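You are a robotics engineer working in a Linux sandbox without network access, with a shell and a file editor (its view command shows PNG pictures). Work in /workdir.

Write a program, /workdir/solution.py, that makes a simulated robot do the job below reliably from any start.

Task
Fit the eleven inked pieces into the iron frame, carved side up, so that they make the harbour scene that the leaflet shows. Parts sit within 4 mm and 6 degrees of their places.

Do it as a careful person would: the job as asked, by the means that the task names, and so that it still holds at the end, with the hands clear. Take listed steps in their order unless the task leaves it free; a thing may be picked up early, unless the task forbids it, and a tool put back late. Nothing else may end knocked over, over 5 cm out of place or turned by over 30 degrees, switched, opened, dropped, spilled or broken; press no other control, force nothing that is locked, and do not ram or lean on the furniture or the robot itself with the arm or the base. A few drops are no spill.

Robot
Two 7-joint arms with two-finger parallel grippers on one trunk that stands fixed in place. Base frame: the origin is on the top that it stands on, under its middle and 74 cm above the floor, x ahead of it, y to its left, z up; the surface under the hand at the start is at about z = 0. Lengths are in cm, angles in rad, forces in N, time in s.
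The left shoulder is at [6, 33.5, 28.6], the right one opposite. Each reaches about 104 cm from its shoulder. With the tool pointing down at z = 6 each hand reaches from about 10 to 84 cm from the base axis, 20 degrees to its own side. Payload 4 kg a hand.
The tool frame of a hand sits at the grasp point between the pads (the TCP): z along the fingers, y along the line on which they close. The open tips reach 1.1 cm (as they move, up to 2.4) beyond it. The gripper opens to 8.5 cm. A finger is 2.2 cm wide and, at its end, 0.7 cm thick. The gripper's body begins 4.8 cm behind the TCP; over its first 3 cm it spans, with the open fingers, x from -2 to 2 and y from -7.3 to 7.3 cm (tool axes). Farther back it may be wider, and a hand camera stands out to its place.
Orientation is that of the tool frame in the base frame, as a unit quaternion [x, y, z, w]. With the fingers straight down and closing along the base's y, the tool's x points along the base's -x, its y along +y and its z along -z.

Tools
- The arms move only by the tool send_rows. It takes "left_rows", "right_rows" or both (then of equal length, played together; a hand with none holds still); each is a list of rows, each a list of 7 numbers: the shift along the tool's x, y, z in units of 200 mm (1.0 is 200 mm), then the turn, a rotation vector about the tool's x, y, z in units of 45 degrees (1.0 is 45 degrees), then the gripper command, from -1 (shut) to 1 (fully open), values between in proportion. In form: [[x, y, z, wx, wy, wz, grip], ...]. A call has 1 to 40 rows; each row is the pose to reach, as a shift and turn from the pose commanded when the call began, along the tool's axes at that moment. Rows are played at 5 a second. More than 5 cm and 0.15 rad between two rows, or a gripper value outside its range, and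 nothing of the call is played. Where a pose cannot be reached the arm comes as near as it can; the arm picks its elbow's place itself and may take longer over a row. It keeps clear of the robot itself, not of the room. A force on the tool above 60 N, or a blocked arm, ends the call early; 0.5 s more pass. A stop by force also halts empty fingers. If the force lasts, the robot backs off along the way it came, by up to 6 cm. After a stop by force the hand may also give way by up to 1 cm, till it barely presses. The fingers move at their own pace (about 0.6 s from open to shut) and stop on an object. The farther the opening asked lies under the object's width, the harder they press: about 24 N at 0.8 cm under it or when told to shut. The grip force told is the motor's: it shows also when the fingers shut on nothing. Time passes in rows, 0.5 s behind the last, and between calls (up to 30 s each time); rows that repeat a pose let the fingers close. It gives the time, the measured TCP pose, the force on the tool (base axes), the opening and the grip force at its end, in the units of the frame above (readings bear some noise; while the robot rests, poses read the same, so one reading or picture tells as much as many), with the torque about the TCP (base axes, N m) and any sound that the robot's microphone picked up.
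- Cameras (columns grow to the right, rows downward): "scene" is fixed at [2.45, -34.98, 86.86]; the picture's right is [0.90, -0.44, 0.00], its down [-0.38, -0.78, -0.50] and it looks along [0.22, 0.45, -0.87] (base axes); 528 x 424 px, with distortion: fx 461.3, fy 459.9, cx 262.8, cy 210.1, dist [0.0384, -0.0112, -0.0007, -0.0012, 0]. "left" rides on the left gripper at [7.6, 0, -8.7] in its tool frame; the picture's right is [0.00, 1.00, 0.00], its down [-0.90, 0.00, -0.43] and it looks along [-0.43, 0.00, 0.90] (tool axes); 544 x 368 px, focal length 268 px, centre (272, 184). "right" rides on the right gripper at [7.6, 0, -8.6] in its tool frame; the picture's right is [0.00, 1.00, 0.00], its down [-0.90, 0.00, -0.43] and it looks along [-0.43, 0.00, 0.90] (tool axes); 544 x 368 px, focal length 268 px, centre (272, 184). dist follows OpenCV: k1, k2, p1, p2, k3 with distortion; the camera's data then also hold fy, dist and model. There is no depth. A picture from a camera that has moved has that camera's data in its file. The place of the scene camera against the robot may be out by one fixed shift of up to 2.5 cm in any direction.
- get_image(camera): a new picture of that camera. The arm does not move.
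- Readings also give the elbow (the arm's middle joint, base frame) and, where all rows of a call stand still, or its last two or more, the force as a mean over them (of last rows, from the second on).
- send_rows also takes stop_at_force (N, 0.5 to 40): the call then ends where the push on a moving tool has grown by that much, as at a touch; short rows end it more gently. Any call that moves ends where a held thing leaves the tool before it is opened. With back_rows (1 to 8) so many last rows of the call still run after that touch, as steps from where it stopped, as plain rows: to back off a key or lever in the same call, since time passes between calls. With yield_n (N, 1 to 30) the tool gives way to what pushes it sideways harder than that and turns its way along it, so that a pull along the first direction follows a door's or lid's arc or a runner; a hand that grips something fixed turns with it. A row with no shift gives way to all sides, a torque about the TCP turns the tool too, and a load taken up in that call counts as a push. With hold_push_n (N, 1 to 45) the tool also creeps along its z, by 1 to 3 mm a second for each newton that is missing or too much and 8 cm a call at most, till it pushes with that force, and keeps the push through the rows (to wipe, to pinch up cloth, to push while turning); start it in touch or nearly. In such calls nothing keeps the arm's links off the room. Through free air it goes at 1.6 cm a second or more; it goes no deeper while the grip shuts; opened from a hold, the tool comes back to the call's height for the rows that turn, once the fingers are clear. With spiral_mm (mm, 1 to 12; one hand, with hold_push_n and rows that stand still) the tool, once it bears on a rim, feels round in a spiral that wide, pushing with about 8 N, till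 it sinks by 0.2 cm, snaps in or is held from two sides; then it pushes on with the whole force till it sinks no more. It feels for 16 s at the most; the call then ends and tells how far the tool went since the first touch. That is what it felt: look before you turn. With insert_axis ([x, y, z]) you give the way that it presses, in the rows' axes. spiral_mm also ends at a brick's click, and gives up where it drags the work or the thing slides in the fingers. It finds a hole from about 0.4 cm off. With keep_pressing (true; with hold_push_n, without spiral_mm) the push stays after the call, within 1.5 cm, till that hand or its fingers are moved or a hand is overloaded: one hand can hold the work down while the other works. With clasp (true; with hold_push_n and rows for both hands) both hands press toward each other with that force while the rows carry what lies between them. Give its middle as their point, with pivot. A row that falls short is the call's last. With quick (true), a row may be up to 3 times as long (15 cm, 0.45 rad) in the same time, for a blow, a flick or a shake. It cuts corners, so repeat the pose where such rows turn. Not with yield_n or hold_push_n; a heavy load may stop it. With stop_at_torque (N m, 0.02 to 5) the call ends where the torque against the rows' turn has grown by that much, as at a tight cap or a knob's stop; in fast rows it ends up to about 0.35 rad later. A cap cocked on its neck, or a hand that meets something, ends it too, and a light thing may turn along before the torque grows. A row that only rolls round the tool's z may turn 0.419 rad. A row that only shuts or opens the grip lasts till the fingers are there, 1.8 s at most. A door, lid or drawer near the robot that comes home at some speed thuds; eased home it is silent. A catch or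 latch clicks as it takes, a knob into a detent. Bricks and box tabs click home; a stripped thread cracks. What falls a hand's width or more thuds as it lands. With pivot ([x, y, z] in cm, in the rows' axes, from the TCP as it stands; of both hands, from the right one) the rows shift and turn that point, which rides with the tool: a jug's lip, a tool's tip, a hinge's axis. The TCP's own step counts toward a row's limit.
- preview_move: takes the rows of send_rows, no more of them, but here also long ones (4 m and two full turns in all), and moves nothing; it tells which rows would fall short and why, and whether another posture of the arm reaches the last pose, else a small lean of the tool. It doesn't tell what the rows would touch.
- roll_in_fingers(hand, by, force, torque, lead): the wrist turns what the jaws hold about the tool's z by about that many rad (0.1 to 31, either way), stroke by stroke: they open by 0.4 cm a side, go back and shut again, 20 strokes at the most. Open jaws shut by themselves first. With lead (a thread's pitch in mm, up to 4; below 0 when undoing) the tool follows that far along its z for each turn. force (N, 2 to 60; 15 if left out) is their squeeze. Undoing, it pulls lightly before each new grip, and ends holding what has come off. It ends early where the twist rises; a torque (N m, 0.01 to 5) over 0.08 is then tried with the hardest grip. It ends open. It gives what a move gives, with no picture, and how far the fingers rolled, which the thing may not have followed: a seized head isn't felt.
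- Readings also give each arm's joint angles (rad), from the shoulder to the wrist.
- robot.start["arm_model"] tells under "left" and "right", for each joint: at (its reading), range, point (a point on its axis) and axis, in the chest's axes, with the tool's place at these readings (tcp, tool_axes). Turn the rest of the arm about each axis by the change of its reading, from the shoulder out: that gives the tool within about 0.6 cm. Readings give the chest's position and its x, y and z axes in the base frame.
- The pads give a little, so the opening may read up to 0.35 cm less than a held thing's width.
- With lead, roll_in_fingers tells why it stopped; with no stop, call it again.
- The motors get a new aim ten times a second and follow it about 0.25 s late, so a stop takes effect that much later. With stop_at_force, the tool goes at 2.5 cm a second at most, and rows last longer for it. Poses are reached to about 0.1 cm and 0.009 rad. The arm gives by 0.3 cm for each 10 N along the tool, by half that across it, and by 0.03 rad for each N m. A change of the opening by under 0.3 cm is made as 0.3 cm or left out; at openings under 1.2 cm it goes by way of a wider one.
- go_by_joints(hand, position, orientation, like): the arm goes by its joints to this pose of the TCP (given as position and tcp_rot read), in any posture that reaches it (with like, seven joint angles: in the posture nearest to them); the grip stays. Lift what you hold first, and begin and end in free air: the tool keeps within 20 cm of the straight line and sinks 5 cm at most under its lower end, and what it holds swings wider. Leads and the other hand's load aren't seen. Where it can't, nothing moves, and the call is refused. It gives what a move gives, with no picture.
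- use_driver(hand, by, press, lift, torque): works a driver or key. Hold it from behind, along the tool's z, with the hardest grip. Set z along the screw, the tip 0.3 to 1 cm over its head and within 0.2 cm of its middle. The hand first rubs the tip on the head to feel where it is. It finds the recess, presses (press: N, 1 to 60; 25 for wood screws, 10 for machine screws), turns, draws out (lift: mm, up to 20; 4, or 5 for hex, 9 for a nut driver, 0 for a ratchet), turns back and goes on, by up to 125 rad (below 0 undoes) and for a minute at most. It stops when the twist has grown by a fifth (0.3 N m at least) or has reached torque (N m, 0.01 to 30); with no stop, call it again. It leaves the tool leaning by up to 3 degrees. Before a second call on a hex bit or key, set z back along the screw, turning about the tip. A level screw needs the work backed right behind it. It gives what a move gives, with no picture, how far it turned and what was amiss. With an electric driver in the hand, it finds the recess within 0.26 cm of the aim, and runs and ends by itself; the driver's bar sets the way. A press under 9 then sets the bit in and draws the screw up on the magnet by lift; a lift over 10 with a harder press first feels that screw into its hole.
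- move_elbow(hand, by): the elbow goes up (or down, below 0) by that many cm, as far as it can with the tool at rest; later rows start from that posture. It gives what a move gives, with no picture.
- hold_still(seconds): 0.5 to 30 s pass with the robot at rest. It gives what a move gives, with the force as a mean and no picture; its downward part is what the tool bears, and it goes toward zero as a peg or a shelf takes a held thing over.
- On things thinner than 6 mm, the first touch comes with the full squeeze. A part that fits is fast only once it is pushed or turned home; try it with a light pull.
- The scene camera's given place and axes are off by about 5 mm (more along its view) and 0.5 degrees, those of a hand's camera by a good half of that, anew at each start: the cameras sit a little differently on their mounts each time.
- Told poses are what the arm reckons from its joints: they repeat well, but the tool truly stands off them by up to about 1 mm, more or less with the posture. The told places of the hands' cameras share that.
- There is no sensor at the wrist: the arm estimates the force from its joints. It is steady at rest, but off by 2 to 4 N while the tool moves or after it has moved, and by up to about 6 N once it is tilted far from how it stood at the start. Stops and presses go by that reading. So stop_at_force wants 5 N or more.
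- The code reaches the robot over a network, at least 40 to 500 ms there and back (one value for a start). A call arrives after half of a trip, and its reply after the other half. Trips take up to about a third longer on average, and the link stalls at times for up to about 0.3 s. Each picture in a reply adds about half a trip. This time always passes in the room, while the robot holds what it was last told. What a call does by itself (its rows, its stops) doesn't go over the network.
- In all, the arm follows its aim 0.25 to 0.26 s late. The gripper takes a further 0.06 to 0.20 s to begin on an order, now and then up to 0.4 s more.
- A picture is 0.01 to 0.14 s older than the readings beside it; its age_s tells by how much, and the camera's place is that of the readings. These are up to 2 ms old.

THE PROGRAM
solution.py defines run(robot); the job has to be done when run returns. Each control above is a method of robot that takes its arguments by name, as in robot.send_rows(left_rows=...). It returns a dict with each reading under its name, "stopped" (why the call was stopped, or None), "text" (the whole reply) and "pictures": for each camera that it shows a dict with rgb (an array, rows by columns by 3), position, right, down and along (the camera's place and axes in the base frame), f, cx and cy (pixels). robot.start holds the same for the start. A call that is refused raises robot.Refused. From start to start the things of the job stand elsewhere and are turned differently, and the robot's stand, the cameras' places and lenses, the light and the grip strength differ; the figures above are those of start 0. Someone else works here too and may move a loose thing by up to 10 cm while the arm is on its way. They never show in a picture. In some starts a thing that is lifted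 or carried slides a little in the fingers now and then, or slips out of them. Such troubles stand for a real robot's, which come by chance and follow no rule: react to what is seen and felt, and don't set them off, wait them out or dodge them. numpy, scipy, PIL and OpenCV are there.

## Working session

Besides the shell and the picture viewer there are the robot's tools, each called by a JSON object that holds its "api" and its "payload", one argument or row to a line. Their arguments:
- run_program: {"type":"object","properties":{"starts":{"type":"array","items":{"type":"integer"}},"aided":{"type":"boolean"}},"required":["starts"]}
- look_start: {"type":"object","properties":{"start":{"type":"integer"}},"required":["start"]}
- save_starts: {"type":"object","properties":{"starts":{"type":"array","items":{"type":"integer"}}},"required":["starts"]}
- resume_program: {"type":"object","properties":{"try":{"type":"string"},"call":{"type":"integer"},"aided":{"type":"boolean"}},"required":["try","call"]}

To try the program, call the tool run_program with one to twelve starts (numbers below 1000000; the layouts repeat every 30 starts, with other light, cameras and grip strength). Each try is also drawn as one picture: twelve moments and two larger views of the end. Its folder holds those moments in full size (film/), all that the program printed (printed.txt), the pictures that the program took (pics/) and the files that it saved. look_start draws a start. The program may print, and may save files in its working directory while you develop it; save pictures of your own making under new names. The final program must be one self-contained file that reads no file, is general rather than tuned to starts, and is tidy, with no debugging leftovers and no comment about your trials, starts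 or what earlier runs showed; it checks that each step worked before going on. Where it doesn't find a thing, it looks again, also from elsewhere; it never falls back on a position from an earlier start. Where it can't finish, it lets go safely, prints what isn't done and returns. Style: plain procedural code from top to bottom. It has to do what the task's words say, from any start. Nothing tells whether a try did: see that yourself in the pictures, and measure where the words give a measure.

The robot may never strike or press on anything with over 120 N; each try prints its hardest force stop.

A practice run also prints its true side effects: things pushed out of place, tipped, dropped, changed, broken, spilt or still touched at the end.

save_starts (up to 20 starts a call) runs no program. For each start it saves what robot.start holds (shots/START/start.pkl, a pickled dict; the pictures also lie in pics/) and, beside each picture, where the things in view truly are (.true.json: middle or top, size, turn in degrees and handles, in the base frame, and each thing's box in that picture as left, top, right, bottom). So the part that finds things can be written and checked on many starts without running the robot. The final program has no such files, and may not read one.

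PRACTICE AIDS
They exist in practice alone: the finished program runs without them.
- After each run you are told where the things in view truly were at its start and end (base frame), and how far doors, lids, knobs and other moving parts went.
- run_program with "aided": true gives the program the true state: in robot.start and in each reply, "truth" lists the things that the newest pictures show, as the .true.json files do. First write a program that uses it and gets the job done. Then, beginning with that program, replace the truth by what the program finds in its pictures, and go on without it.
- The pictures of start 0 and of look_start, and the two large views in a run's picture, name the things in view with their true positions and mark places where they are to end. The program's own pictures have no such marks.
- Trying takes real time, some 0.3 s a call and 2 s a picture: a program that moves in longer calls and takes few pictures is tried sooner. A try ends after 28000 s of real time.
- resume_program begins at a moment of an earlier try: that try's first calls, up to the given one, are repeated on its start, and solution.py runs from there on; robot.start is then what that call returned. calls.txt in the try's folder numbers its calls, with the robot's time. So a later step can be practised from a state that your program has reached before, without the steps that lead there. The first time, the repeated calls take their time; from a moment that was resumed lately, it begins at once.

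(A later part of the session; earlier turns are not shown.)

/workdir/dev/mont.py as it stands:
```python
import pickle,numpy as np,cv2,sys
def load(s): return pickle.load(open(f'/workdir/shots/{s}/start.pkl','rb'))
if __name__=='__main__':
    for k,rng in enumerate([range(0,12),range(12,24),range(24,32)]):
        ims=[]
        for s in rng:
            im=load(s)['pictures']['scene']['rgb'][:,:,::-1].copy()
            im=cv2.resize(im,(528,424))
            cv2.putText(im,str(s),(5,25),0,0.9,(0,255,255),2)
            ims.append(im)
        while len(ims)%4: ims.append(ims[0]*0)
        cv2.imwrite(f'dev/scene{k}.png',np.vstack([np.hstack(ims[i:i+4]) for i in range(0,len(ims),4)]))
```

View /workdir/dev/scene0.png

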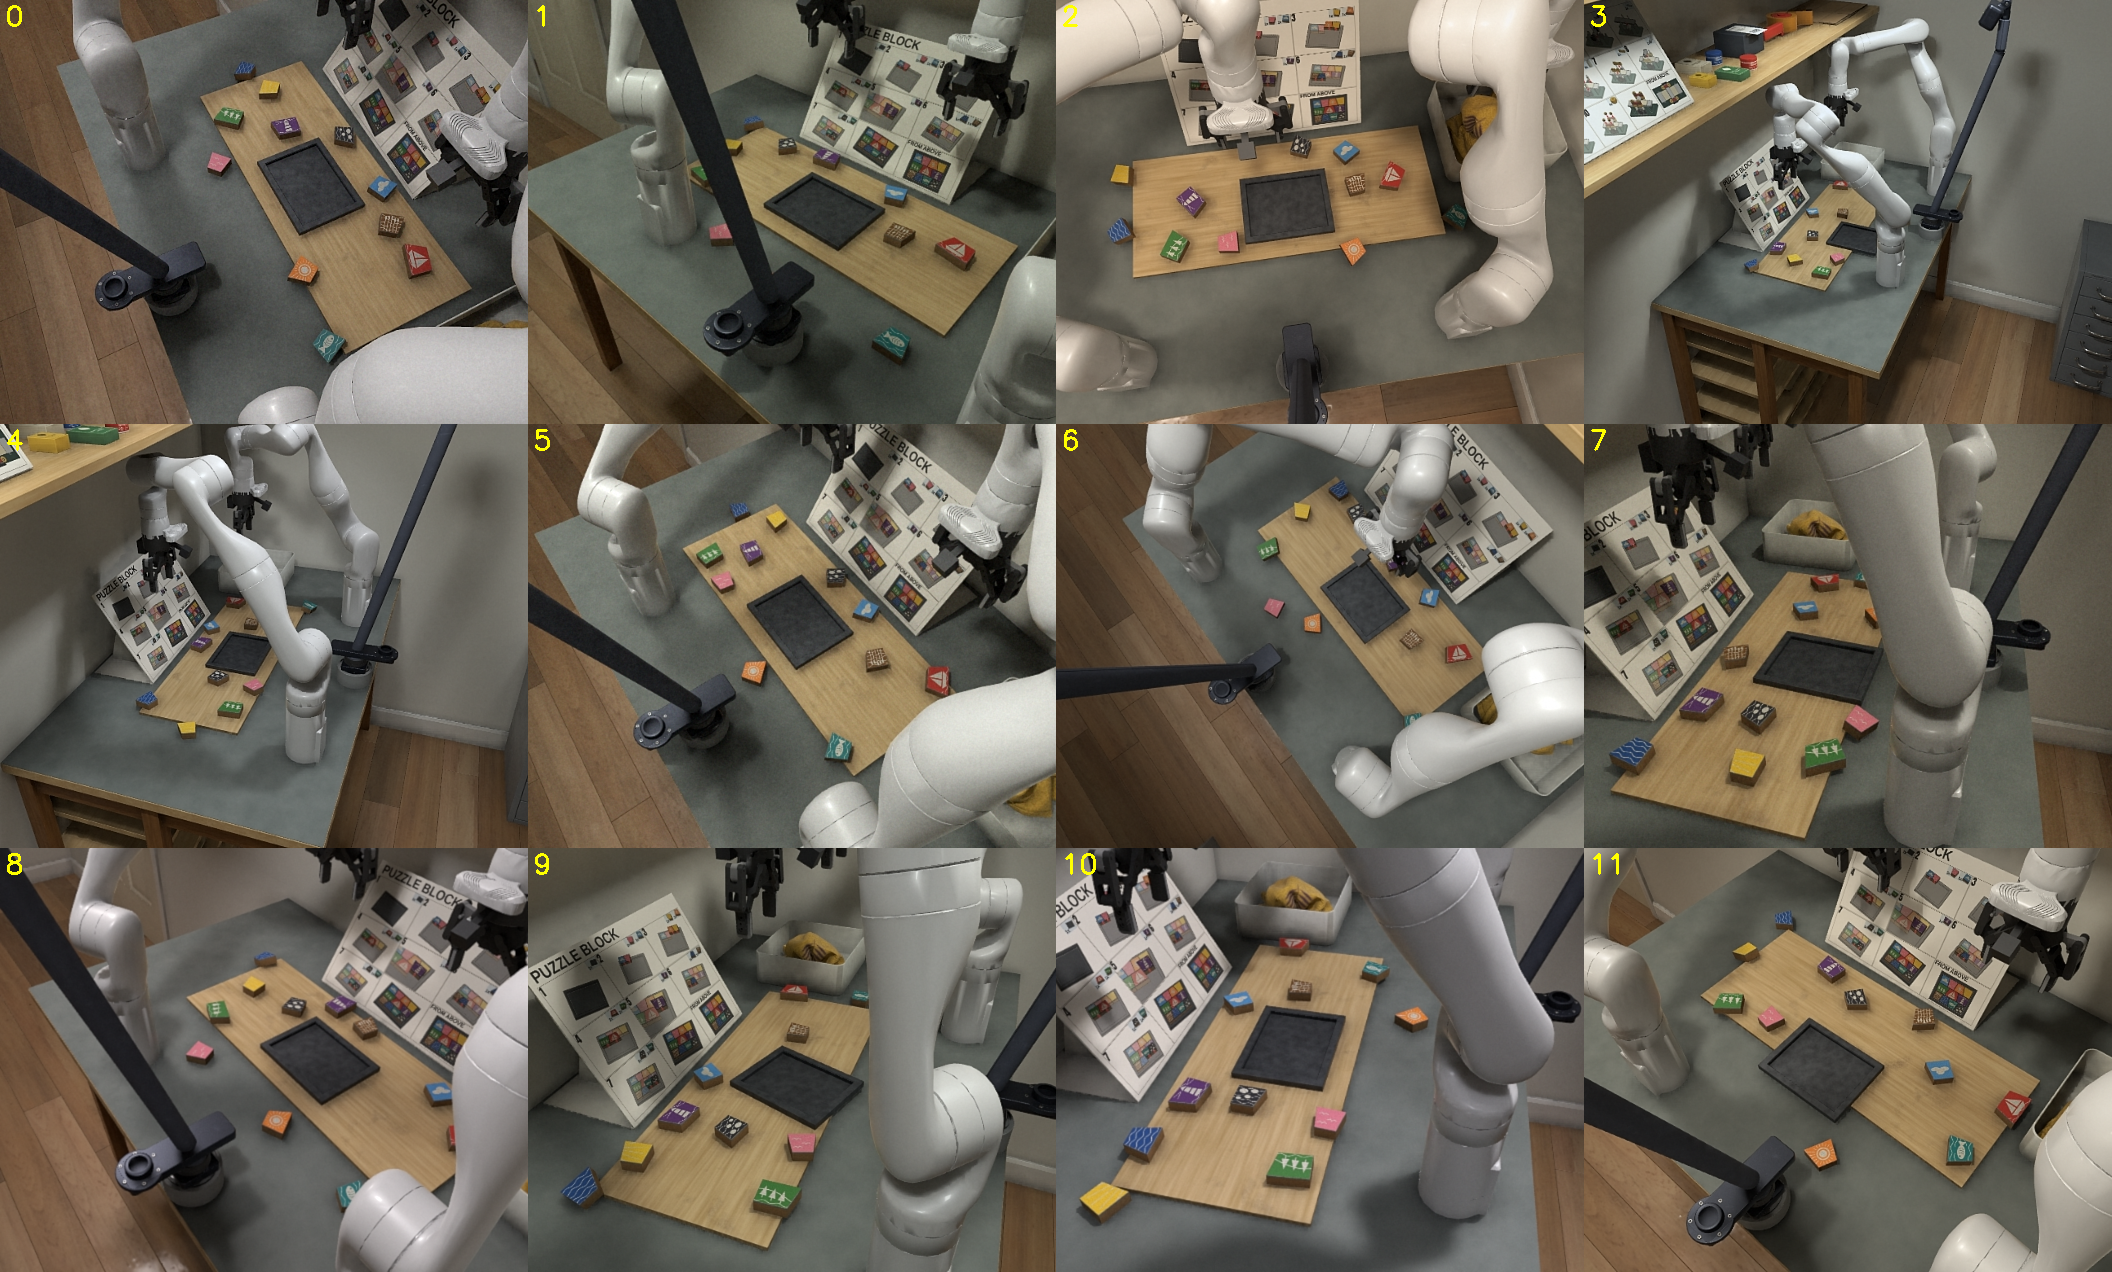

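View /workdir/dev/scene1.png

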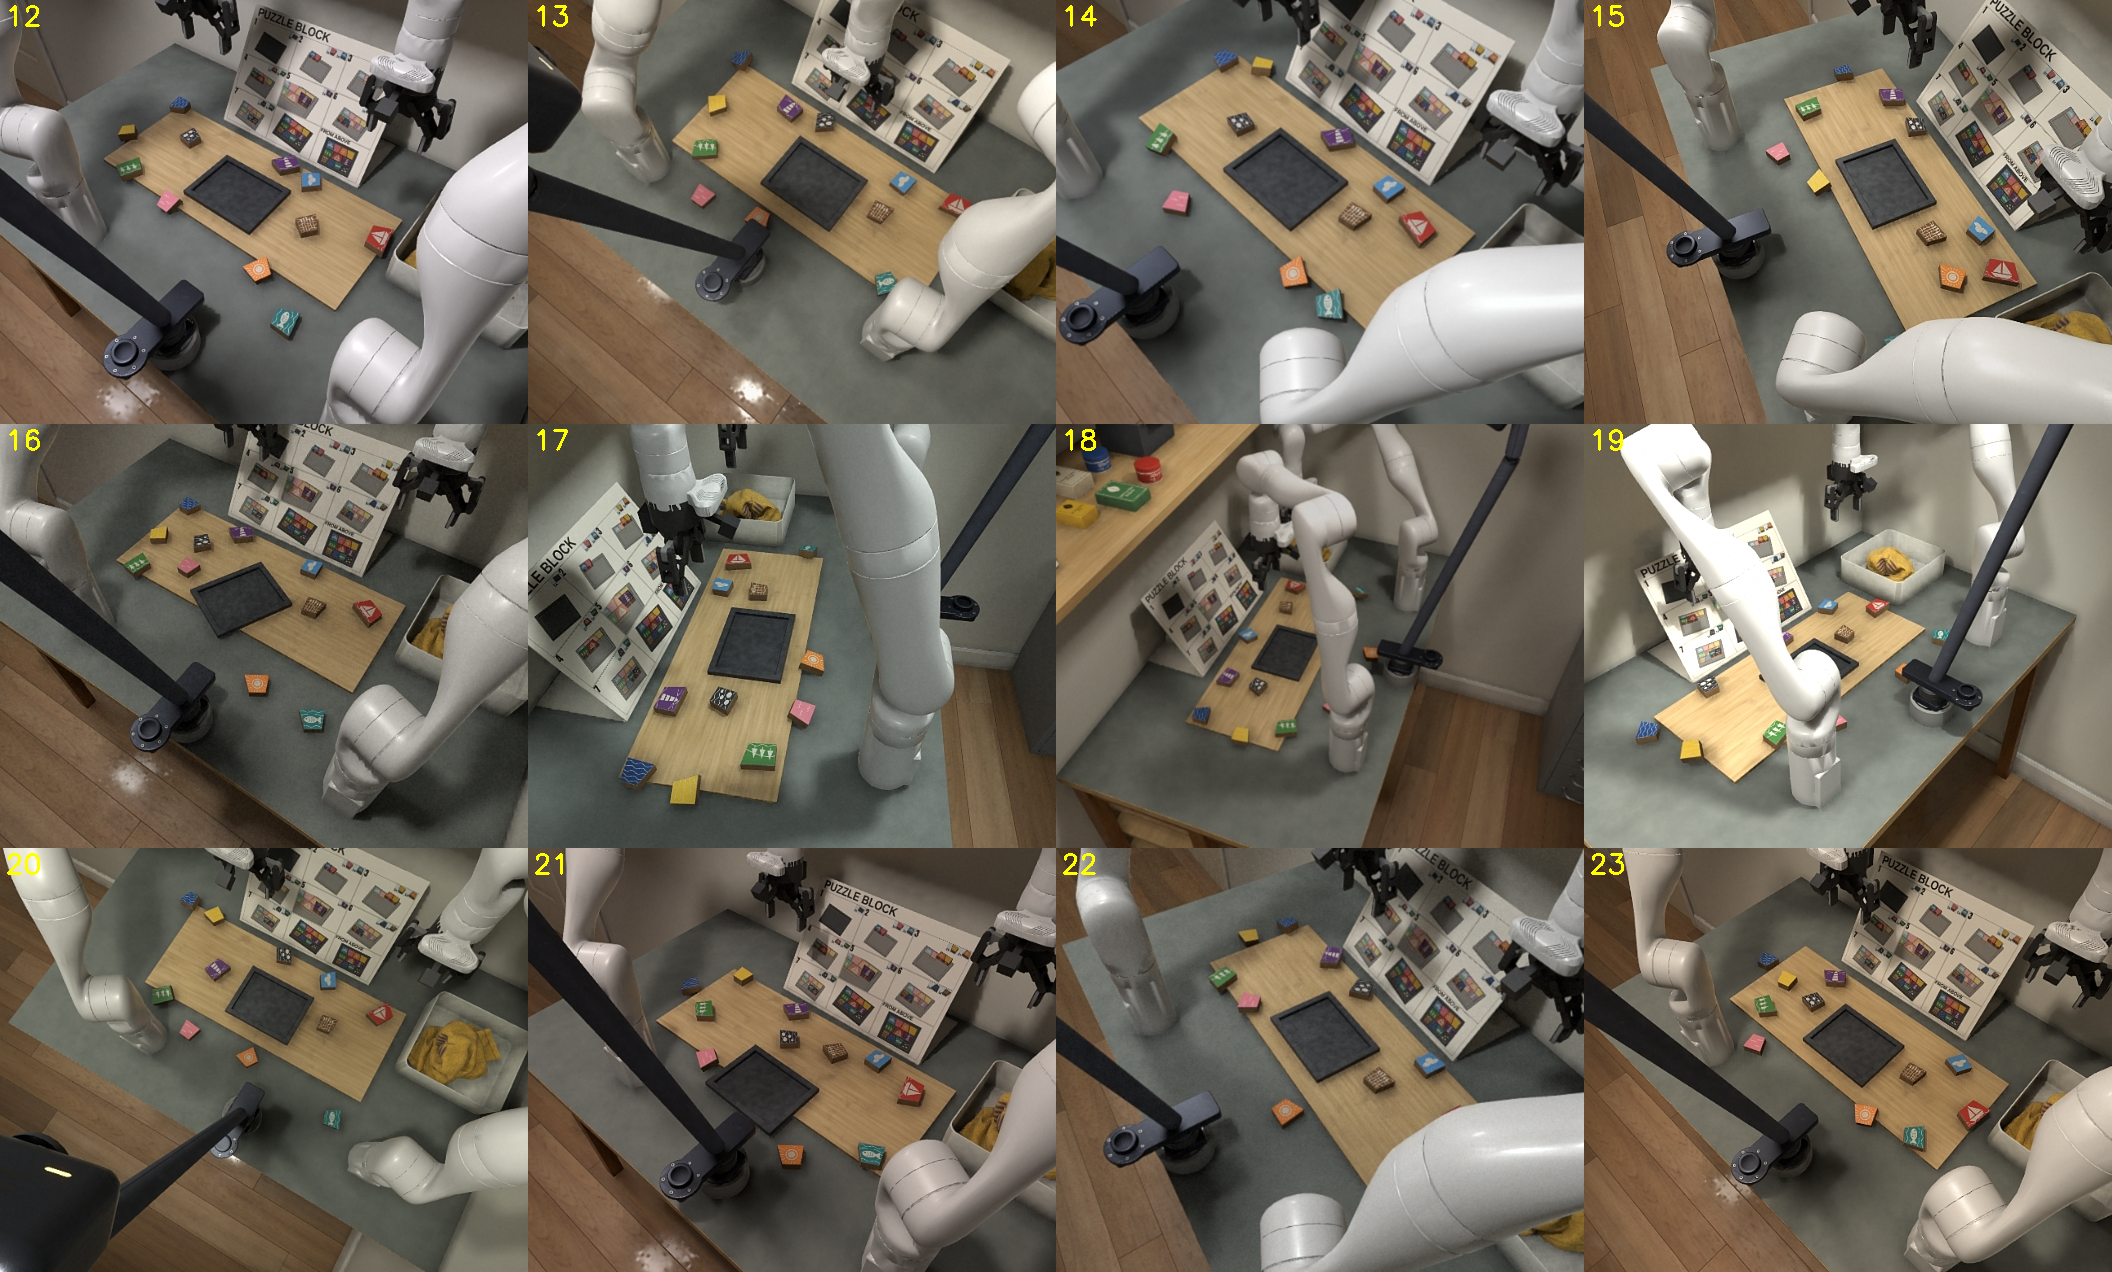

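```bash
cd /workdir; python3 - <<'E'
import sys; sys.path.insert(0,'dev')
from mont import *
ims=[]
for s in [0,1,2,3,4,5]:
    for c in ['right','left']:
        im=load(s)['pictures'][c]['rgb'][:,:,::-1].copy()
        cv2.putText(im,f'{s}{c}',(5,25),0,0.9,(0,255,255),2)
        ims.append(im)
cv2.imwrite('dev/hands.png',np.vstack([np.hstack(ims[i:i+4]) for i in range(0,len(ims),4)]))
E
```

```text
(no output)
```

View /workdir/dev/hands.png

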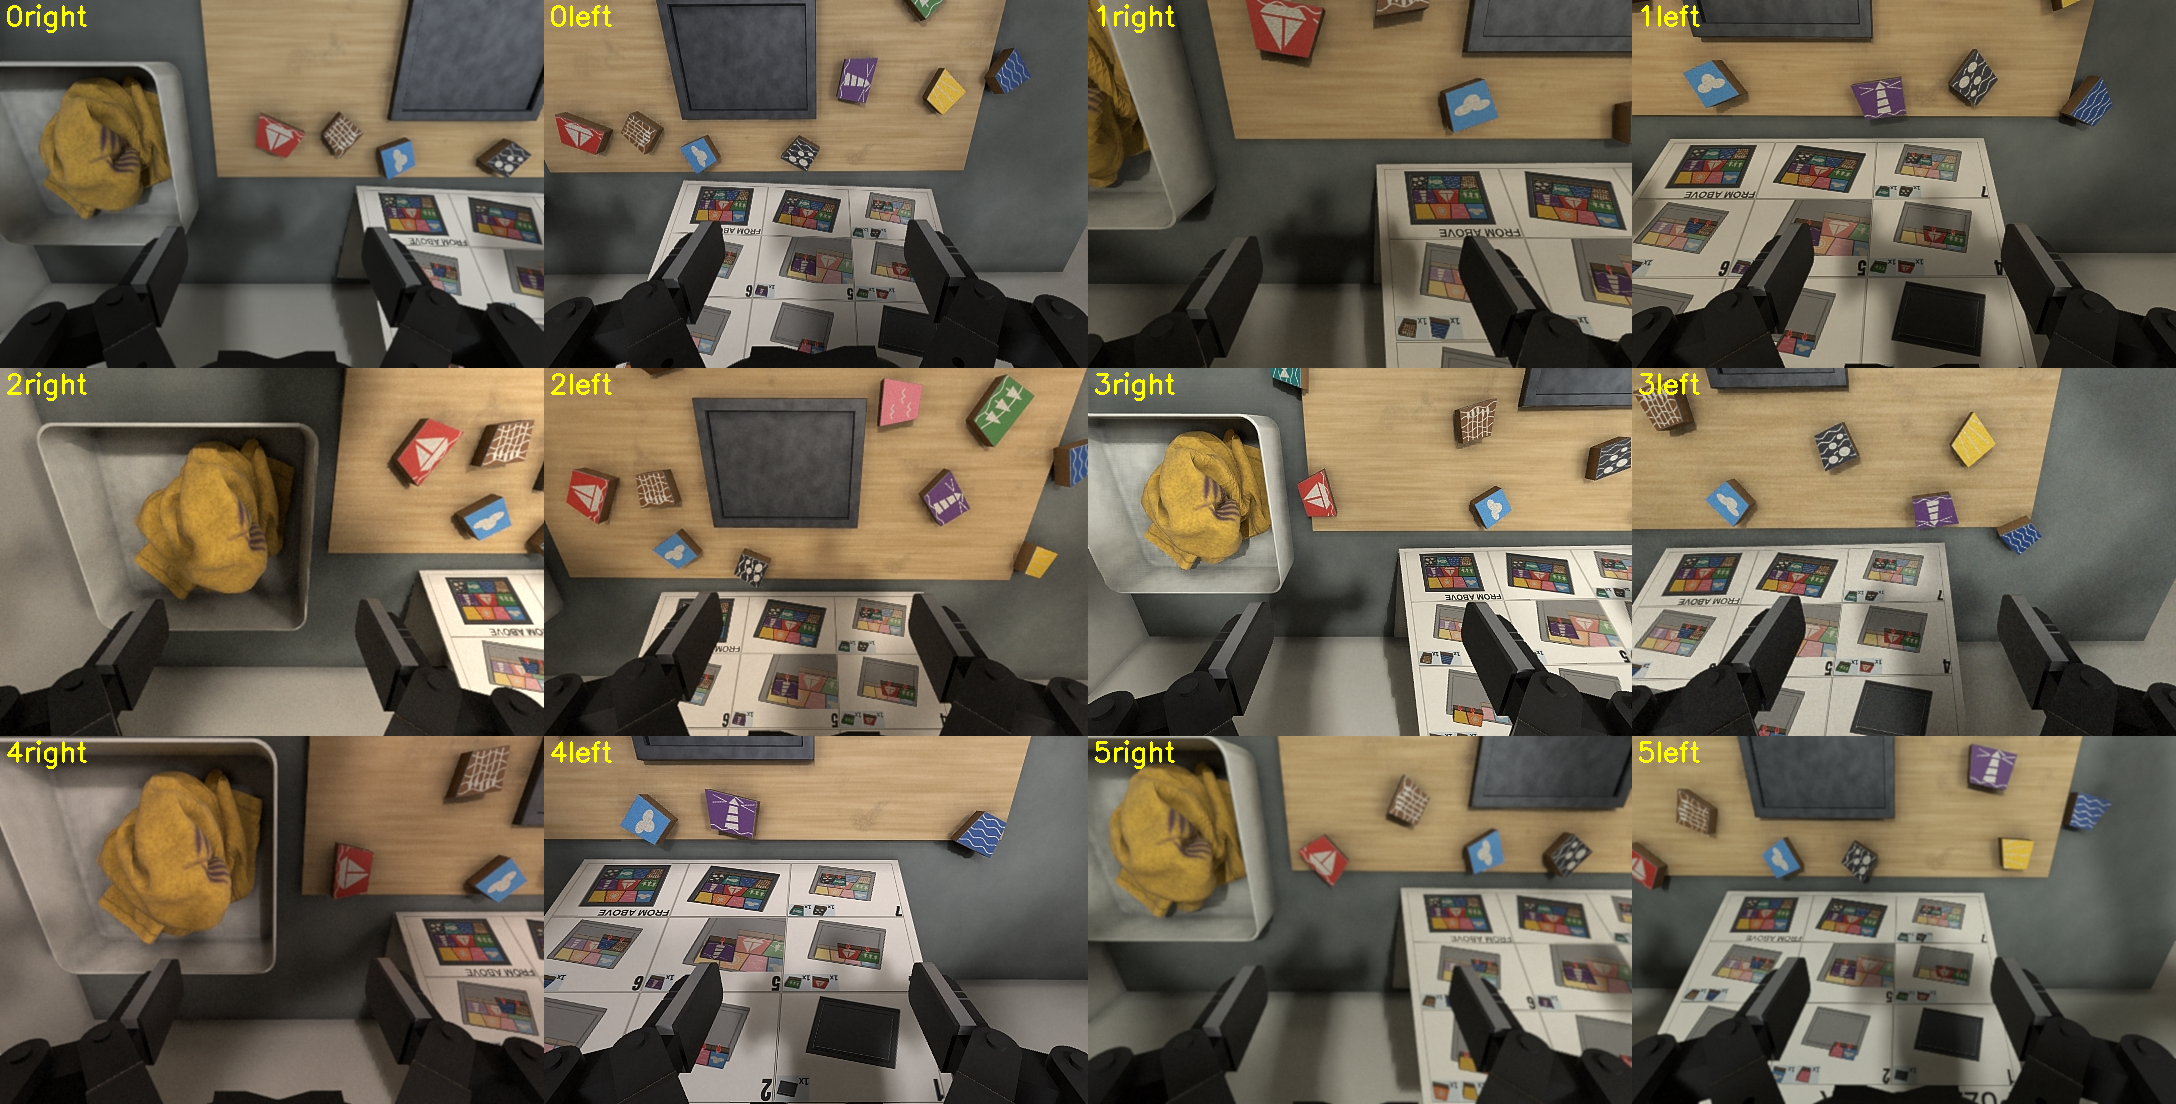

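```bash
cd /workdir; cat > solution.py <<'E'
import numpy as np, pickle, json
from scipy.spatial.transform import Rotation as Rot
DOWN=np.array([[-1.,0,0],[0,1,0],[0,0,-1]])
S={}
def Rz(a): return Rot.from_euler('z',a,degrees=True).as_matrix()
def Ry(a): return Rot.from_euler('y',a,degrees=True).as_matrix()
def pose(r,h): return np.array(r[h+'_position'],float),Rot.from_quat(r[h+'_tcp_rot']).as_matrix()
def move(robot,h,p,R,g=None,**kw):
    p0,R0=S[h]; p=np.array(p,float)
    if g is not None: S[h+'g']=g
    d=R0.T@(p-p0); w=Rot.from_matrix(R0.T@R).as_rotvec()
    n=int(max(np.linalg.norm(d)/3.5,np.linalg.norm(w)/0.14,0))+1
    rows=[list(d*k/n/20)+list(w*k/n/(np.pi/4))+[S[h+'g']] for k in range(1,n+1)]
    rows.append(rows[-1])
    r=robot.send_rows(**{h+'_rows':rows},**kw)
    S[h]=(p,R)
    print(h,'cmd',p.round(2),'got',r[h+'_position'],r[h+'_tcp_rot'],r['stopped'],list(r.get('pictures',{}).keys()),r['t'])
    return r
N=[0]
def snap(robot,h):
    r=robot.get_image(camera=h)
    pickle.dump(r,open(f'snap{N[0]}.pkl','wb')); N[0]+=1
    return r
def run(robot):
    r=robot.start
    print(r.keys()); print(json.dumps(r.get('truth'))[:6000])
    for h in('left','right'): S[h]=pose(r,h); S[h+'g']=1
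    r=move(robot,'right',[35,-30,32],DOWN)
    print(r['text']); print(r.keys())
    R=Ry(-30)@DOWN
    move(robot,'left',[46,17,26],R)
    r=snap(robot,'left'); print(r['text']); print(r.keys())
    for y,x,z in [(3,52,7),(17,52,7),(31,52,7),(31,57,14),(17,57,14),(3,57,14),(3,62,21),(17,62,21),(31,62,21)]:
        move(robot,'left',[x-3,y,z+3.5],R); snap(robot,'left')
    move(robot,'left',[40,17,25],DOWN)
    move(robot,'left',[35,9,14],Ry(25)@DOWN); snap(robot,'left')
E
```

```text
(no output)
```

{"api": "run_program", "payload": {
  "starts": [0],
  "aided": true
}}

```text
start 0: the program ran to its end; ended at 32 s after 24 calls; force stops 0; side effects: none; picture: runs/004_start0/film.png
truly, at the start (base frame, cm): iron frame middle [35.0, 9.0, 1.6], turned -90.0 degrees; reed piece middle [44.7, -7.4, 2.0], turned -38.0 degrees; wave piece middle [36.9, 45.0, 1.6], turned -136.0 degrees; fish piece middle [21.4, -22.2, 1.5], turned -156.0 degrees; pebble piece middle [47.8, 16.3, 2.0], turned 60.0 degrees; hill piece middle [26.8, 32.9, 2.0], turned 138.0 degrees; boat piece middle [44.9, -16.0, 2.0], turned -113.0 degrees; tower piece middle [37.1, 24.3, 2.0], turned -12.0 degrees; cloud piece middle [48.1, 1.1, 2.0], turned 22.0 degrees; gull piece middle [19.4, 22.4, 1.1], turned -49.0 degrees; sun piece middle [23.9, -8.6, 2.0], turned -146.0 degrees; ray piece middle [39.0, 36.3, 2.0], turned 50.0 degrees; puzzle block leaflet middle [63.7, 17.0, 13.3], turned -93.0 degrees; puzzle work board middle [37.5, 9.0, 0.5], turned -90.0 degrees; yellow t-shirt middle [47.2, -39.7, 3.5], its own corners (two of the hem, then the upper outer ends) [[39.5, -40.4, 0.5], [46.7, -39.5, 0.6], [52.3, -49.8, 0.5], [41.8, -32.2, 0.5]], the middle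 of its top edge [55.8, -42.1, 0.9], 21% lying open; washing tub middle [47.0, -41.0, 4.3], turned -90.0 degrees
truly, at the end (base frame, cm): iron frame middle [35.0, 9.0, 1.6], turned -90.0 degrees; reed piece middle [44.7, -7.4, 2.0], turned -38.0 degrees; wave piece middle [36.9, 45.0, 1.6], turned -136.0 degrees; fish piece middle [21.4, -22.2, 1.5], turned -156.0 degrees; pebble piece middle [47.8, 16.3, 2.0], turned 60.0 degrees; hill piece middle [26.8, 32.9, 2.0], turned 138.0 degrees; boat piece middle [44.9, -16.0, 2.0], turned -113.0 degrees; tower piece middle [37.1, 24.3, 2.0], turned -12.0 degrees; cloud piece middle [48.1, 1.1, 2.0], turned 22.0 degrees; gull piece middle [19.4, 22.4, 1.1], turned -49.0 degrees; sun piece middle [23.9, -8.6, 2.0], turned -146.0 degrees; ray piece middle [39.0, 36.3, 2.0], turned 50.0 degrees; puzzle work board middle [37.5, 9.0, 0.5], turned -90.0 degrees; puzzle block leaflet middle [63.7, 17.0, 13.3], turned -93.0 degrees; yellow t-shirt middle [47.2, -39.7, 3.5], its own corners (two of the hem, then the upper outer ends) [[39.5, -40.4, 0.5], [46.7, -39.5, 0.6], [52.3, -49.8, 0.5], [41.8, -32.2, 0.5]], the middle of its top edge [55.8, -42.1, 0.9], 21% lying open; washing tub middle [47.0, -41.0, 4.3], turned -90.0 degrees
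5], "yaw": -90.0, "tilt": 0, "foot_top_z": [0.0, 8.5]}]
right cmd [ 35. -30.  32.] got [35.0, -29.98, 31.98] [0.0, 1.0, 0.0, 0.0] None [] 2.2
t: 2.2
left_position: [42.05, 18.63, 32.43]
left_tcp_rot: [0.001, 1.0, 0.0, 0.0]
left_contact_force: [-0.1, 0.0, 0.0]
left_moment: [0.01, -0.01, 0.0]
left_finger_gap: 8.53
left_grip_force: 0.0
left_joint angles: [-0.051, 0.234, -0.541, 1.573, 0.122, 1.368, 2.639]
left_elbow: [15.42, 34.12, 69.6]
right_position: [35.0, -29.98, 31.98]
right_tcp_rot: [0.0, 1.0, 0.0, 0.0]
right_contact_force: [-0.3, 1.1, -1.0]
right_moment: [-0.07, 0.04, 0.15]
right_finger_gap: 8.53
right_grip_force: 0.0
right_joint angles: [-0.62, -0.019, -0.695, 1.833, -0.012, 1.323, 3.068]
right_elbow: [4.58, -32.9, 70.61]
right joints allow a turn about the tool's z of: [6.109, 0.0]
chest position: [0.0, -0.0, 28.57]
chest axes: [[1.0, 0.0, 0.0], [0.0, 1.0, 0.0], [0.0, 0.0, 1.0]]
dict_keys(['stopped', 'text', 't', 'left_position', 'left_tcp_rot', 'left_contact_force', 'left_moment', 'left_finger_gap', 'left_grip_force', 'left_joint angles', 'left_elbow', 'right_position', 'right_tcp_rot', 'right_contact_force', 'right_moment', 'right_finger_gap', 'right_grip_force', 'right_joint angles', 'right_elbow', "right joints allow a turn about the tool's z of", 'chest position', 'chest axes', 'truth', 'pictures'])
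left cmd [46. 17. 26.] got [45.97, 16.95, 25.98] [-0.001, 0.966, 0.0, 0.259] None [] 4.2
taken
dict_keys(['stopped', 'text', 'taken', 'truth', 'pictures'])
left cmd [49.   3.  10.5] got [48.94, 3.0, 10.45] [-0.001, 0.966, 0.0, 0.259] None [] 7.1
left cmd [49.  17.  10.5] got [48.96, 17.05, 10.5] [-0.001, 0.966, 0.0, 0.259] None [] 9.6
left cmd [49.  31.  10.5] got [48.95, 31.02, 10.48] [-0.001, 0.966, 0.0, 0.259] None [] 12.1
left cmd [54.  31.  17.5] got [53.99, 30.99, 17.46] [-0.001, 0.966, 0.0, 0.259] None [] 14.5
left cmd [54.  17.  17.5] got [53.95, 17.0, 17.47] [-0.001, 0.966, 0.0, 0.259] None [] 17.1
left cmd [54.   3.  17.5] got [54.04, 2.96, 17.47] [-0.001, 0.966, 0.0, 0.259] None [] 19.6
left cmd [59.   3.  24.5] got [59.02, 3.09, 24.55] [-0.001, 0.966, 0.0, 0.259] None [] 21.7
left cmd [59.  17.  24.5] got [58.99, 17.04, 24.46] [-0.001, 0.966, 0.0, 0.259] None [] 24.2
left cmd [59.  31.  24.5] got [59.0, 30.99, 24.45] [-0.001, 0.966, 0.0, 0.259] None [] 26.8
left cmd [40. 17. 25.] got [40.01, 16.99, 25.02] [-0.002, 1.0, -0.001, 0.003] None [] 29.7
left cmd [35.  9. 14.] got [35.02, 9.02, 13.94] [0.001, 0.976, -0.001, -0.216] None [] 31.7
```

```bash
cd /workdir; ls runs/004_start0 runs/004_start0/pics; cat runs/004_start0/calls.txt | head -8; head -c 1500 runs/004_start0/printed.txt; python3 - <<'E'
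import pickle,cv2,numpy as np,glob
fs=sorted(glob.glob('runs/004_start0/pics/*left.png'))
print(fs)
ims=[cv2.imread(f)[::-1,::-1] for f in fs[-11:]]
ims.append(ims[0]*0)
cv2.imwrite('dev/leaf.png',np.vstack([np.hstack(ims[i:i+3]) for i in range(0,12,3)]))
E
```

```text
runs/004_start0:
calls.txt
film
film.png
pics
printed.txt
snap0.pkl
snap1.pkl
snap10.pkl
snap2.pkl
snap3.pkl
snap4.pkl
snap5.pkl
snap6.pkl
snap7.pkl
snap8.pkl
snap9.pkl
solution.py

runs/004_start0/pics:
000_left.json
000_left.png
000_right.json
000_right.png
000_scene.json
000_scene.png
003_left.json
003_left.png
006_left.json
006_left.png
008_left.json
008_left.png
011_left.json
011_left.png
013_left.json
013_left.png
015_left.json
015_left.png
018_left.json
018_left.png
020_left.json
020_left.png
023_left.json
023_left.png
025_left.json
025_left.png
029_left.json
029_left.png
1 2.2 s send_rows
2 4.2 s send_rows
3 4.5 s get_image
4 7.1 s send_rows
5 7.4 s get_image
6 9.6 s send_rows
7 9.9 s get_image
8 12.1 s send_rows
dict_keys(['stopped', 'text', 't', 'left_position', 'left_tcp_rot', 'left_contact_force', 'left_moment', 'left_finger_gap', 'left_grip_force', 'left_joint angles', 'left_elbow', 'right_position', 'right_tcp_rot', 'right_contact_force', 'right_moment', 'right_finger_gap', 'right_grip_force', 'right_joint angles', 'right_elbow', 'chest position', 'chest axes', 'truth', 'pictures', 'arm_model'])
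[{"name": "iron frame", "centre": [35.0, 9.0, 1.6], "size": [19.7, 15.5, 1.3], "yaw": -90.0, "tilt": 0, "foot_top_z": [0.9, 2.2]}, {"name": "reed piece", "centre": [44.7, -7.4, 2.0], "size": [4.6, 4.1, 2.1], "yaw": -38.0, "tilt": 0, "foot_top_z": [0.9, 3.0]}, {"name": "wave piece", "centre": [36.9, 45.0, 1.6], "size": [5.1, 4.1, 2.1], "yaw": -136.0, "tilt": 13, "foot_top_z": [0.0, 3.3]}, {"name": "fish piece", "centre": [21.4, -22.2, 1.5], "size": [5.1, 4.1, 2.1], "yaw": -156.0, "tilt": 15, "foot_top_z": [-0.3, 3.3]}, {"name": "pebble piece", "centre": [47.8, 16.3, 2.0], "size": [4.5, 4.1, 2.1], "yaw": 60.0, "tilt": 0, "foot_top_z": [0.9, 3.0]}, {"name": "hill piece", "centre": [26.8, 32.9, 2.0], "size": [5.9, 4.1, 2.1], "yaw": 138.0, "tilt": 0, "foot_top_z": [0.9, 3.0]}, {"name": "boat piece", "centre": [44.9, -16.0, 2.0], "size": [6.7, 4.1, 2.1], "yaw": -113.0, "tilt": 0, "foot_top_z": [0.9, 3.0]}, {"name": "tower piece", "centre": [37.1, 24.3, 2.0], "size": [5.9, 4.1, 2.1], "yaw": -12.0, "tilt": 0, "foot_top_z": [0.9, 3.0]}, {"name": "cloud piece", "centre": [48.1, 1.1, 2.0], "size": ['runs/004_start0/pics/000_left.png', 'runs/004_start0/pics/003_left.png', 'runs/004_start0/pics/006_left.png', 'runs/004_start0/pics/008_left.png', 'runs/004_start0/pics/011_left.png', 'runs/004_start0/pics/013_left.png', 'runs/004_start0/pics/015_left.png', 'runs/004_start0/pics/018_left.png', 'runs/004_start0/pics/020_left.png', 'runs/004_start0/pics/023_left.png', 'runs/004_start0/pics/025_left.png', 'runs/004_start0/pics/029_left.png']
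```

View /workdir/dev/leaf.png

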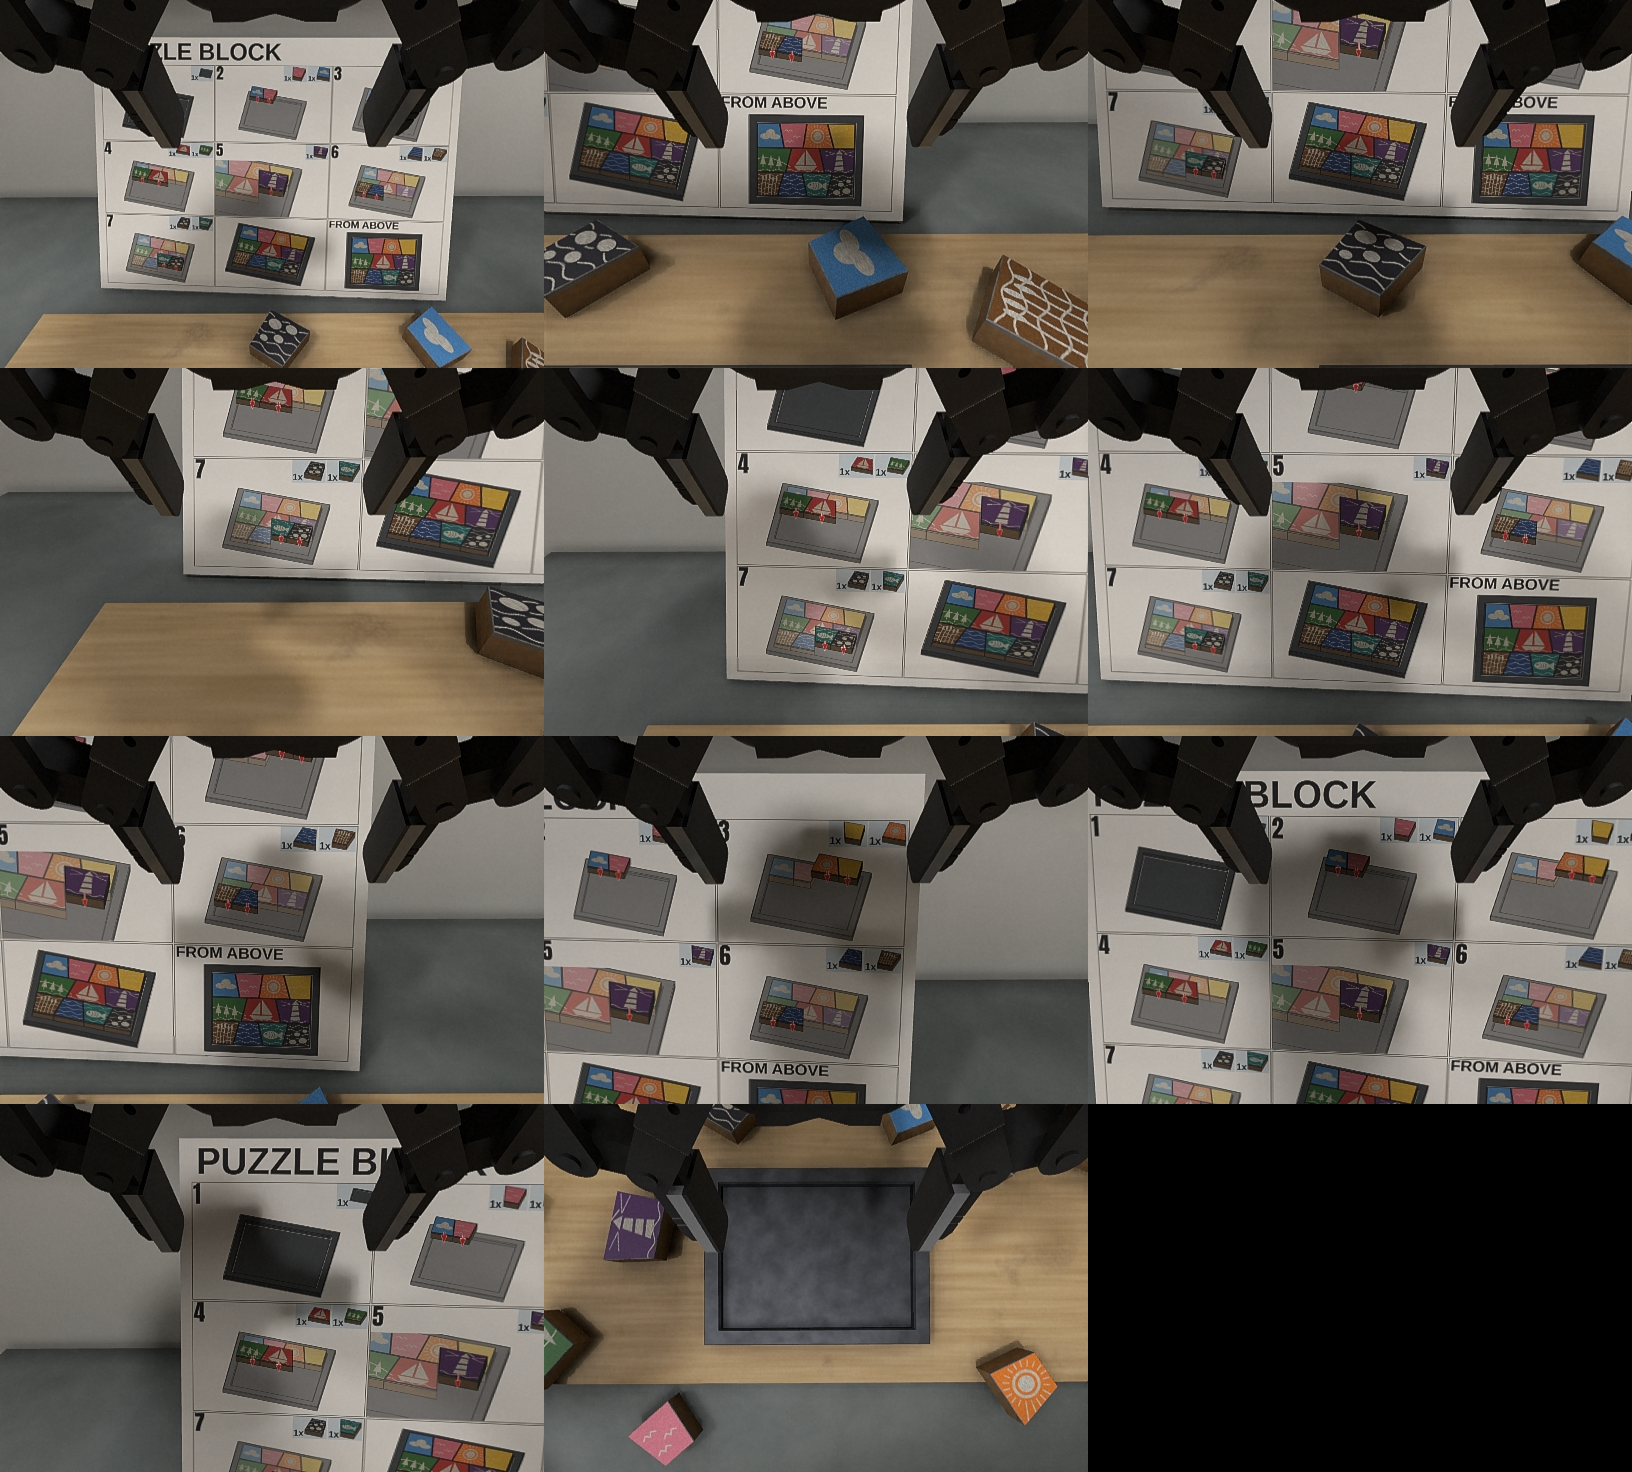

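```bash
cd /workdir; python3 - <<'E'
import pickle,cv2,numpy as np,glob
im=cv2.imread('runs/004_start0/pics/006_left.png')[::-1,::-1]
a=cv2.resize(im[90:220,190:340],None,fx=6,fy=6,interpolation=cv2.INTER_CUBIC)
im=cv2.imread('runs/004_start0/pics/029_left.png')[::-1,::-1]
b=cv2.resize(im[50:250,140:400],None,fx=3.9,fy=3.9,interpolation=cv2.INTER_CUBIC)
b=(255*(b/255.)**0.7).astype('uint8')
cv2.imwrite('dev/a.png',np.hstack([a,b[:780]]))
E
```

```text
(no output)
```

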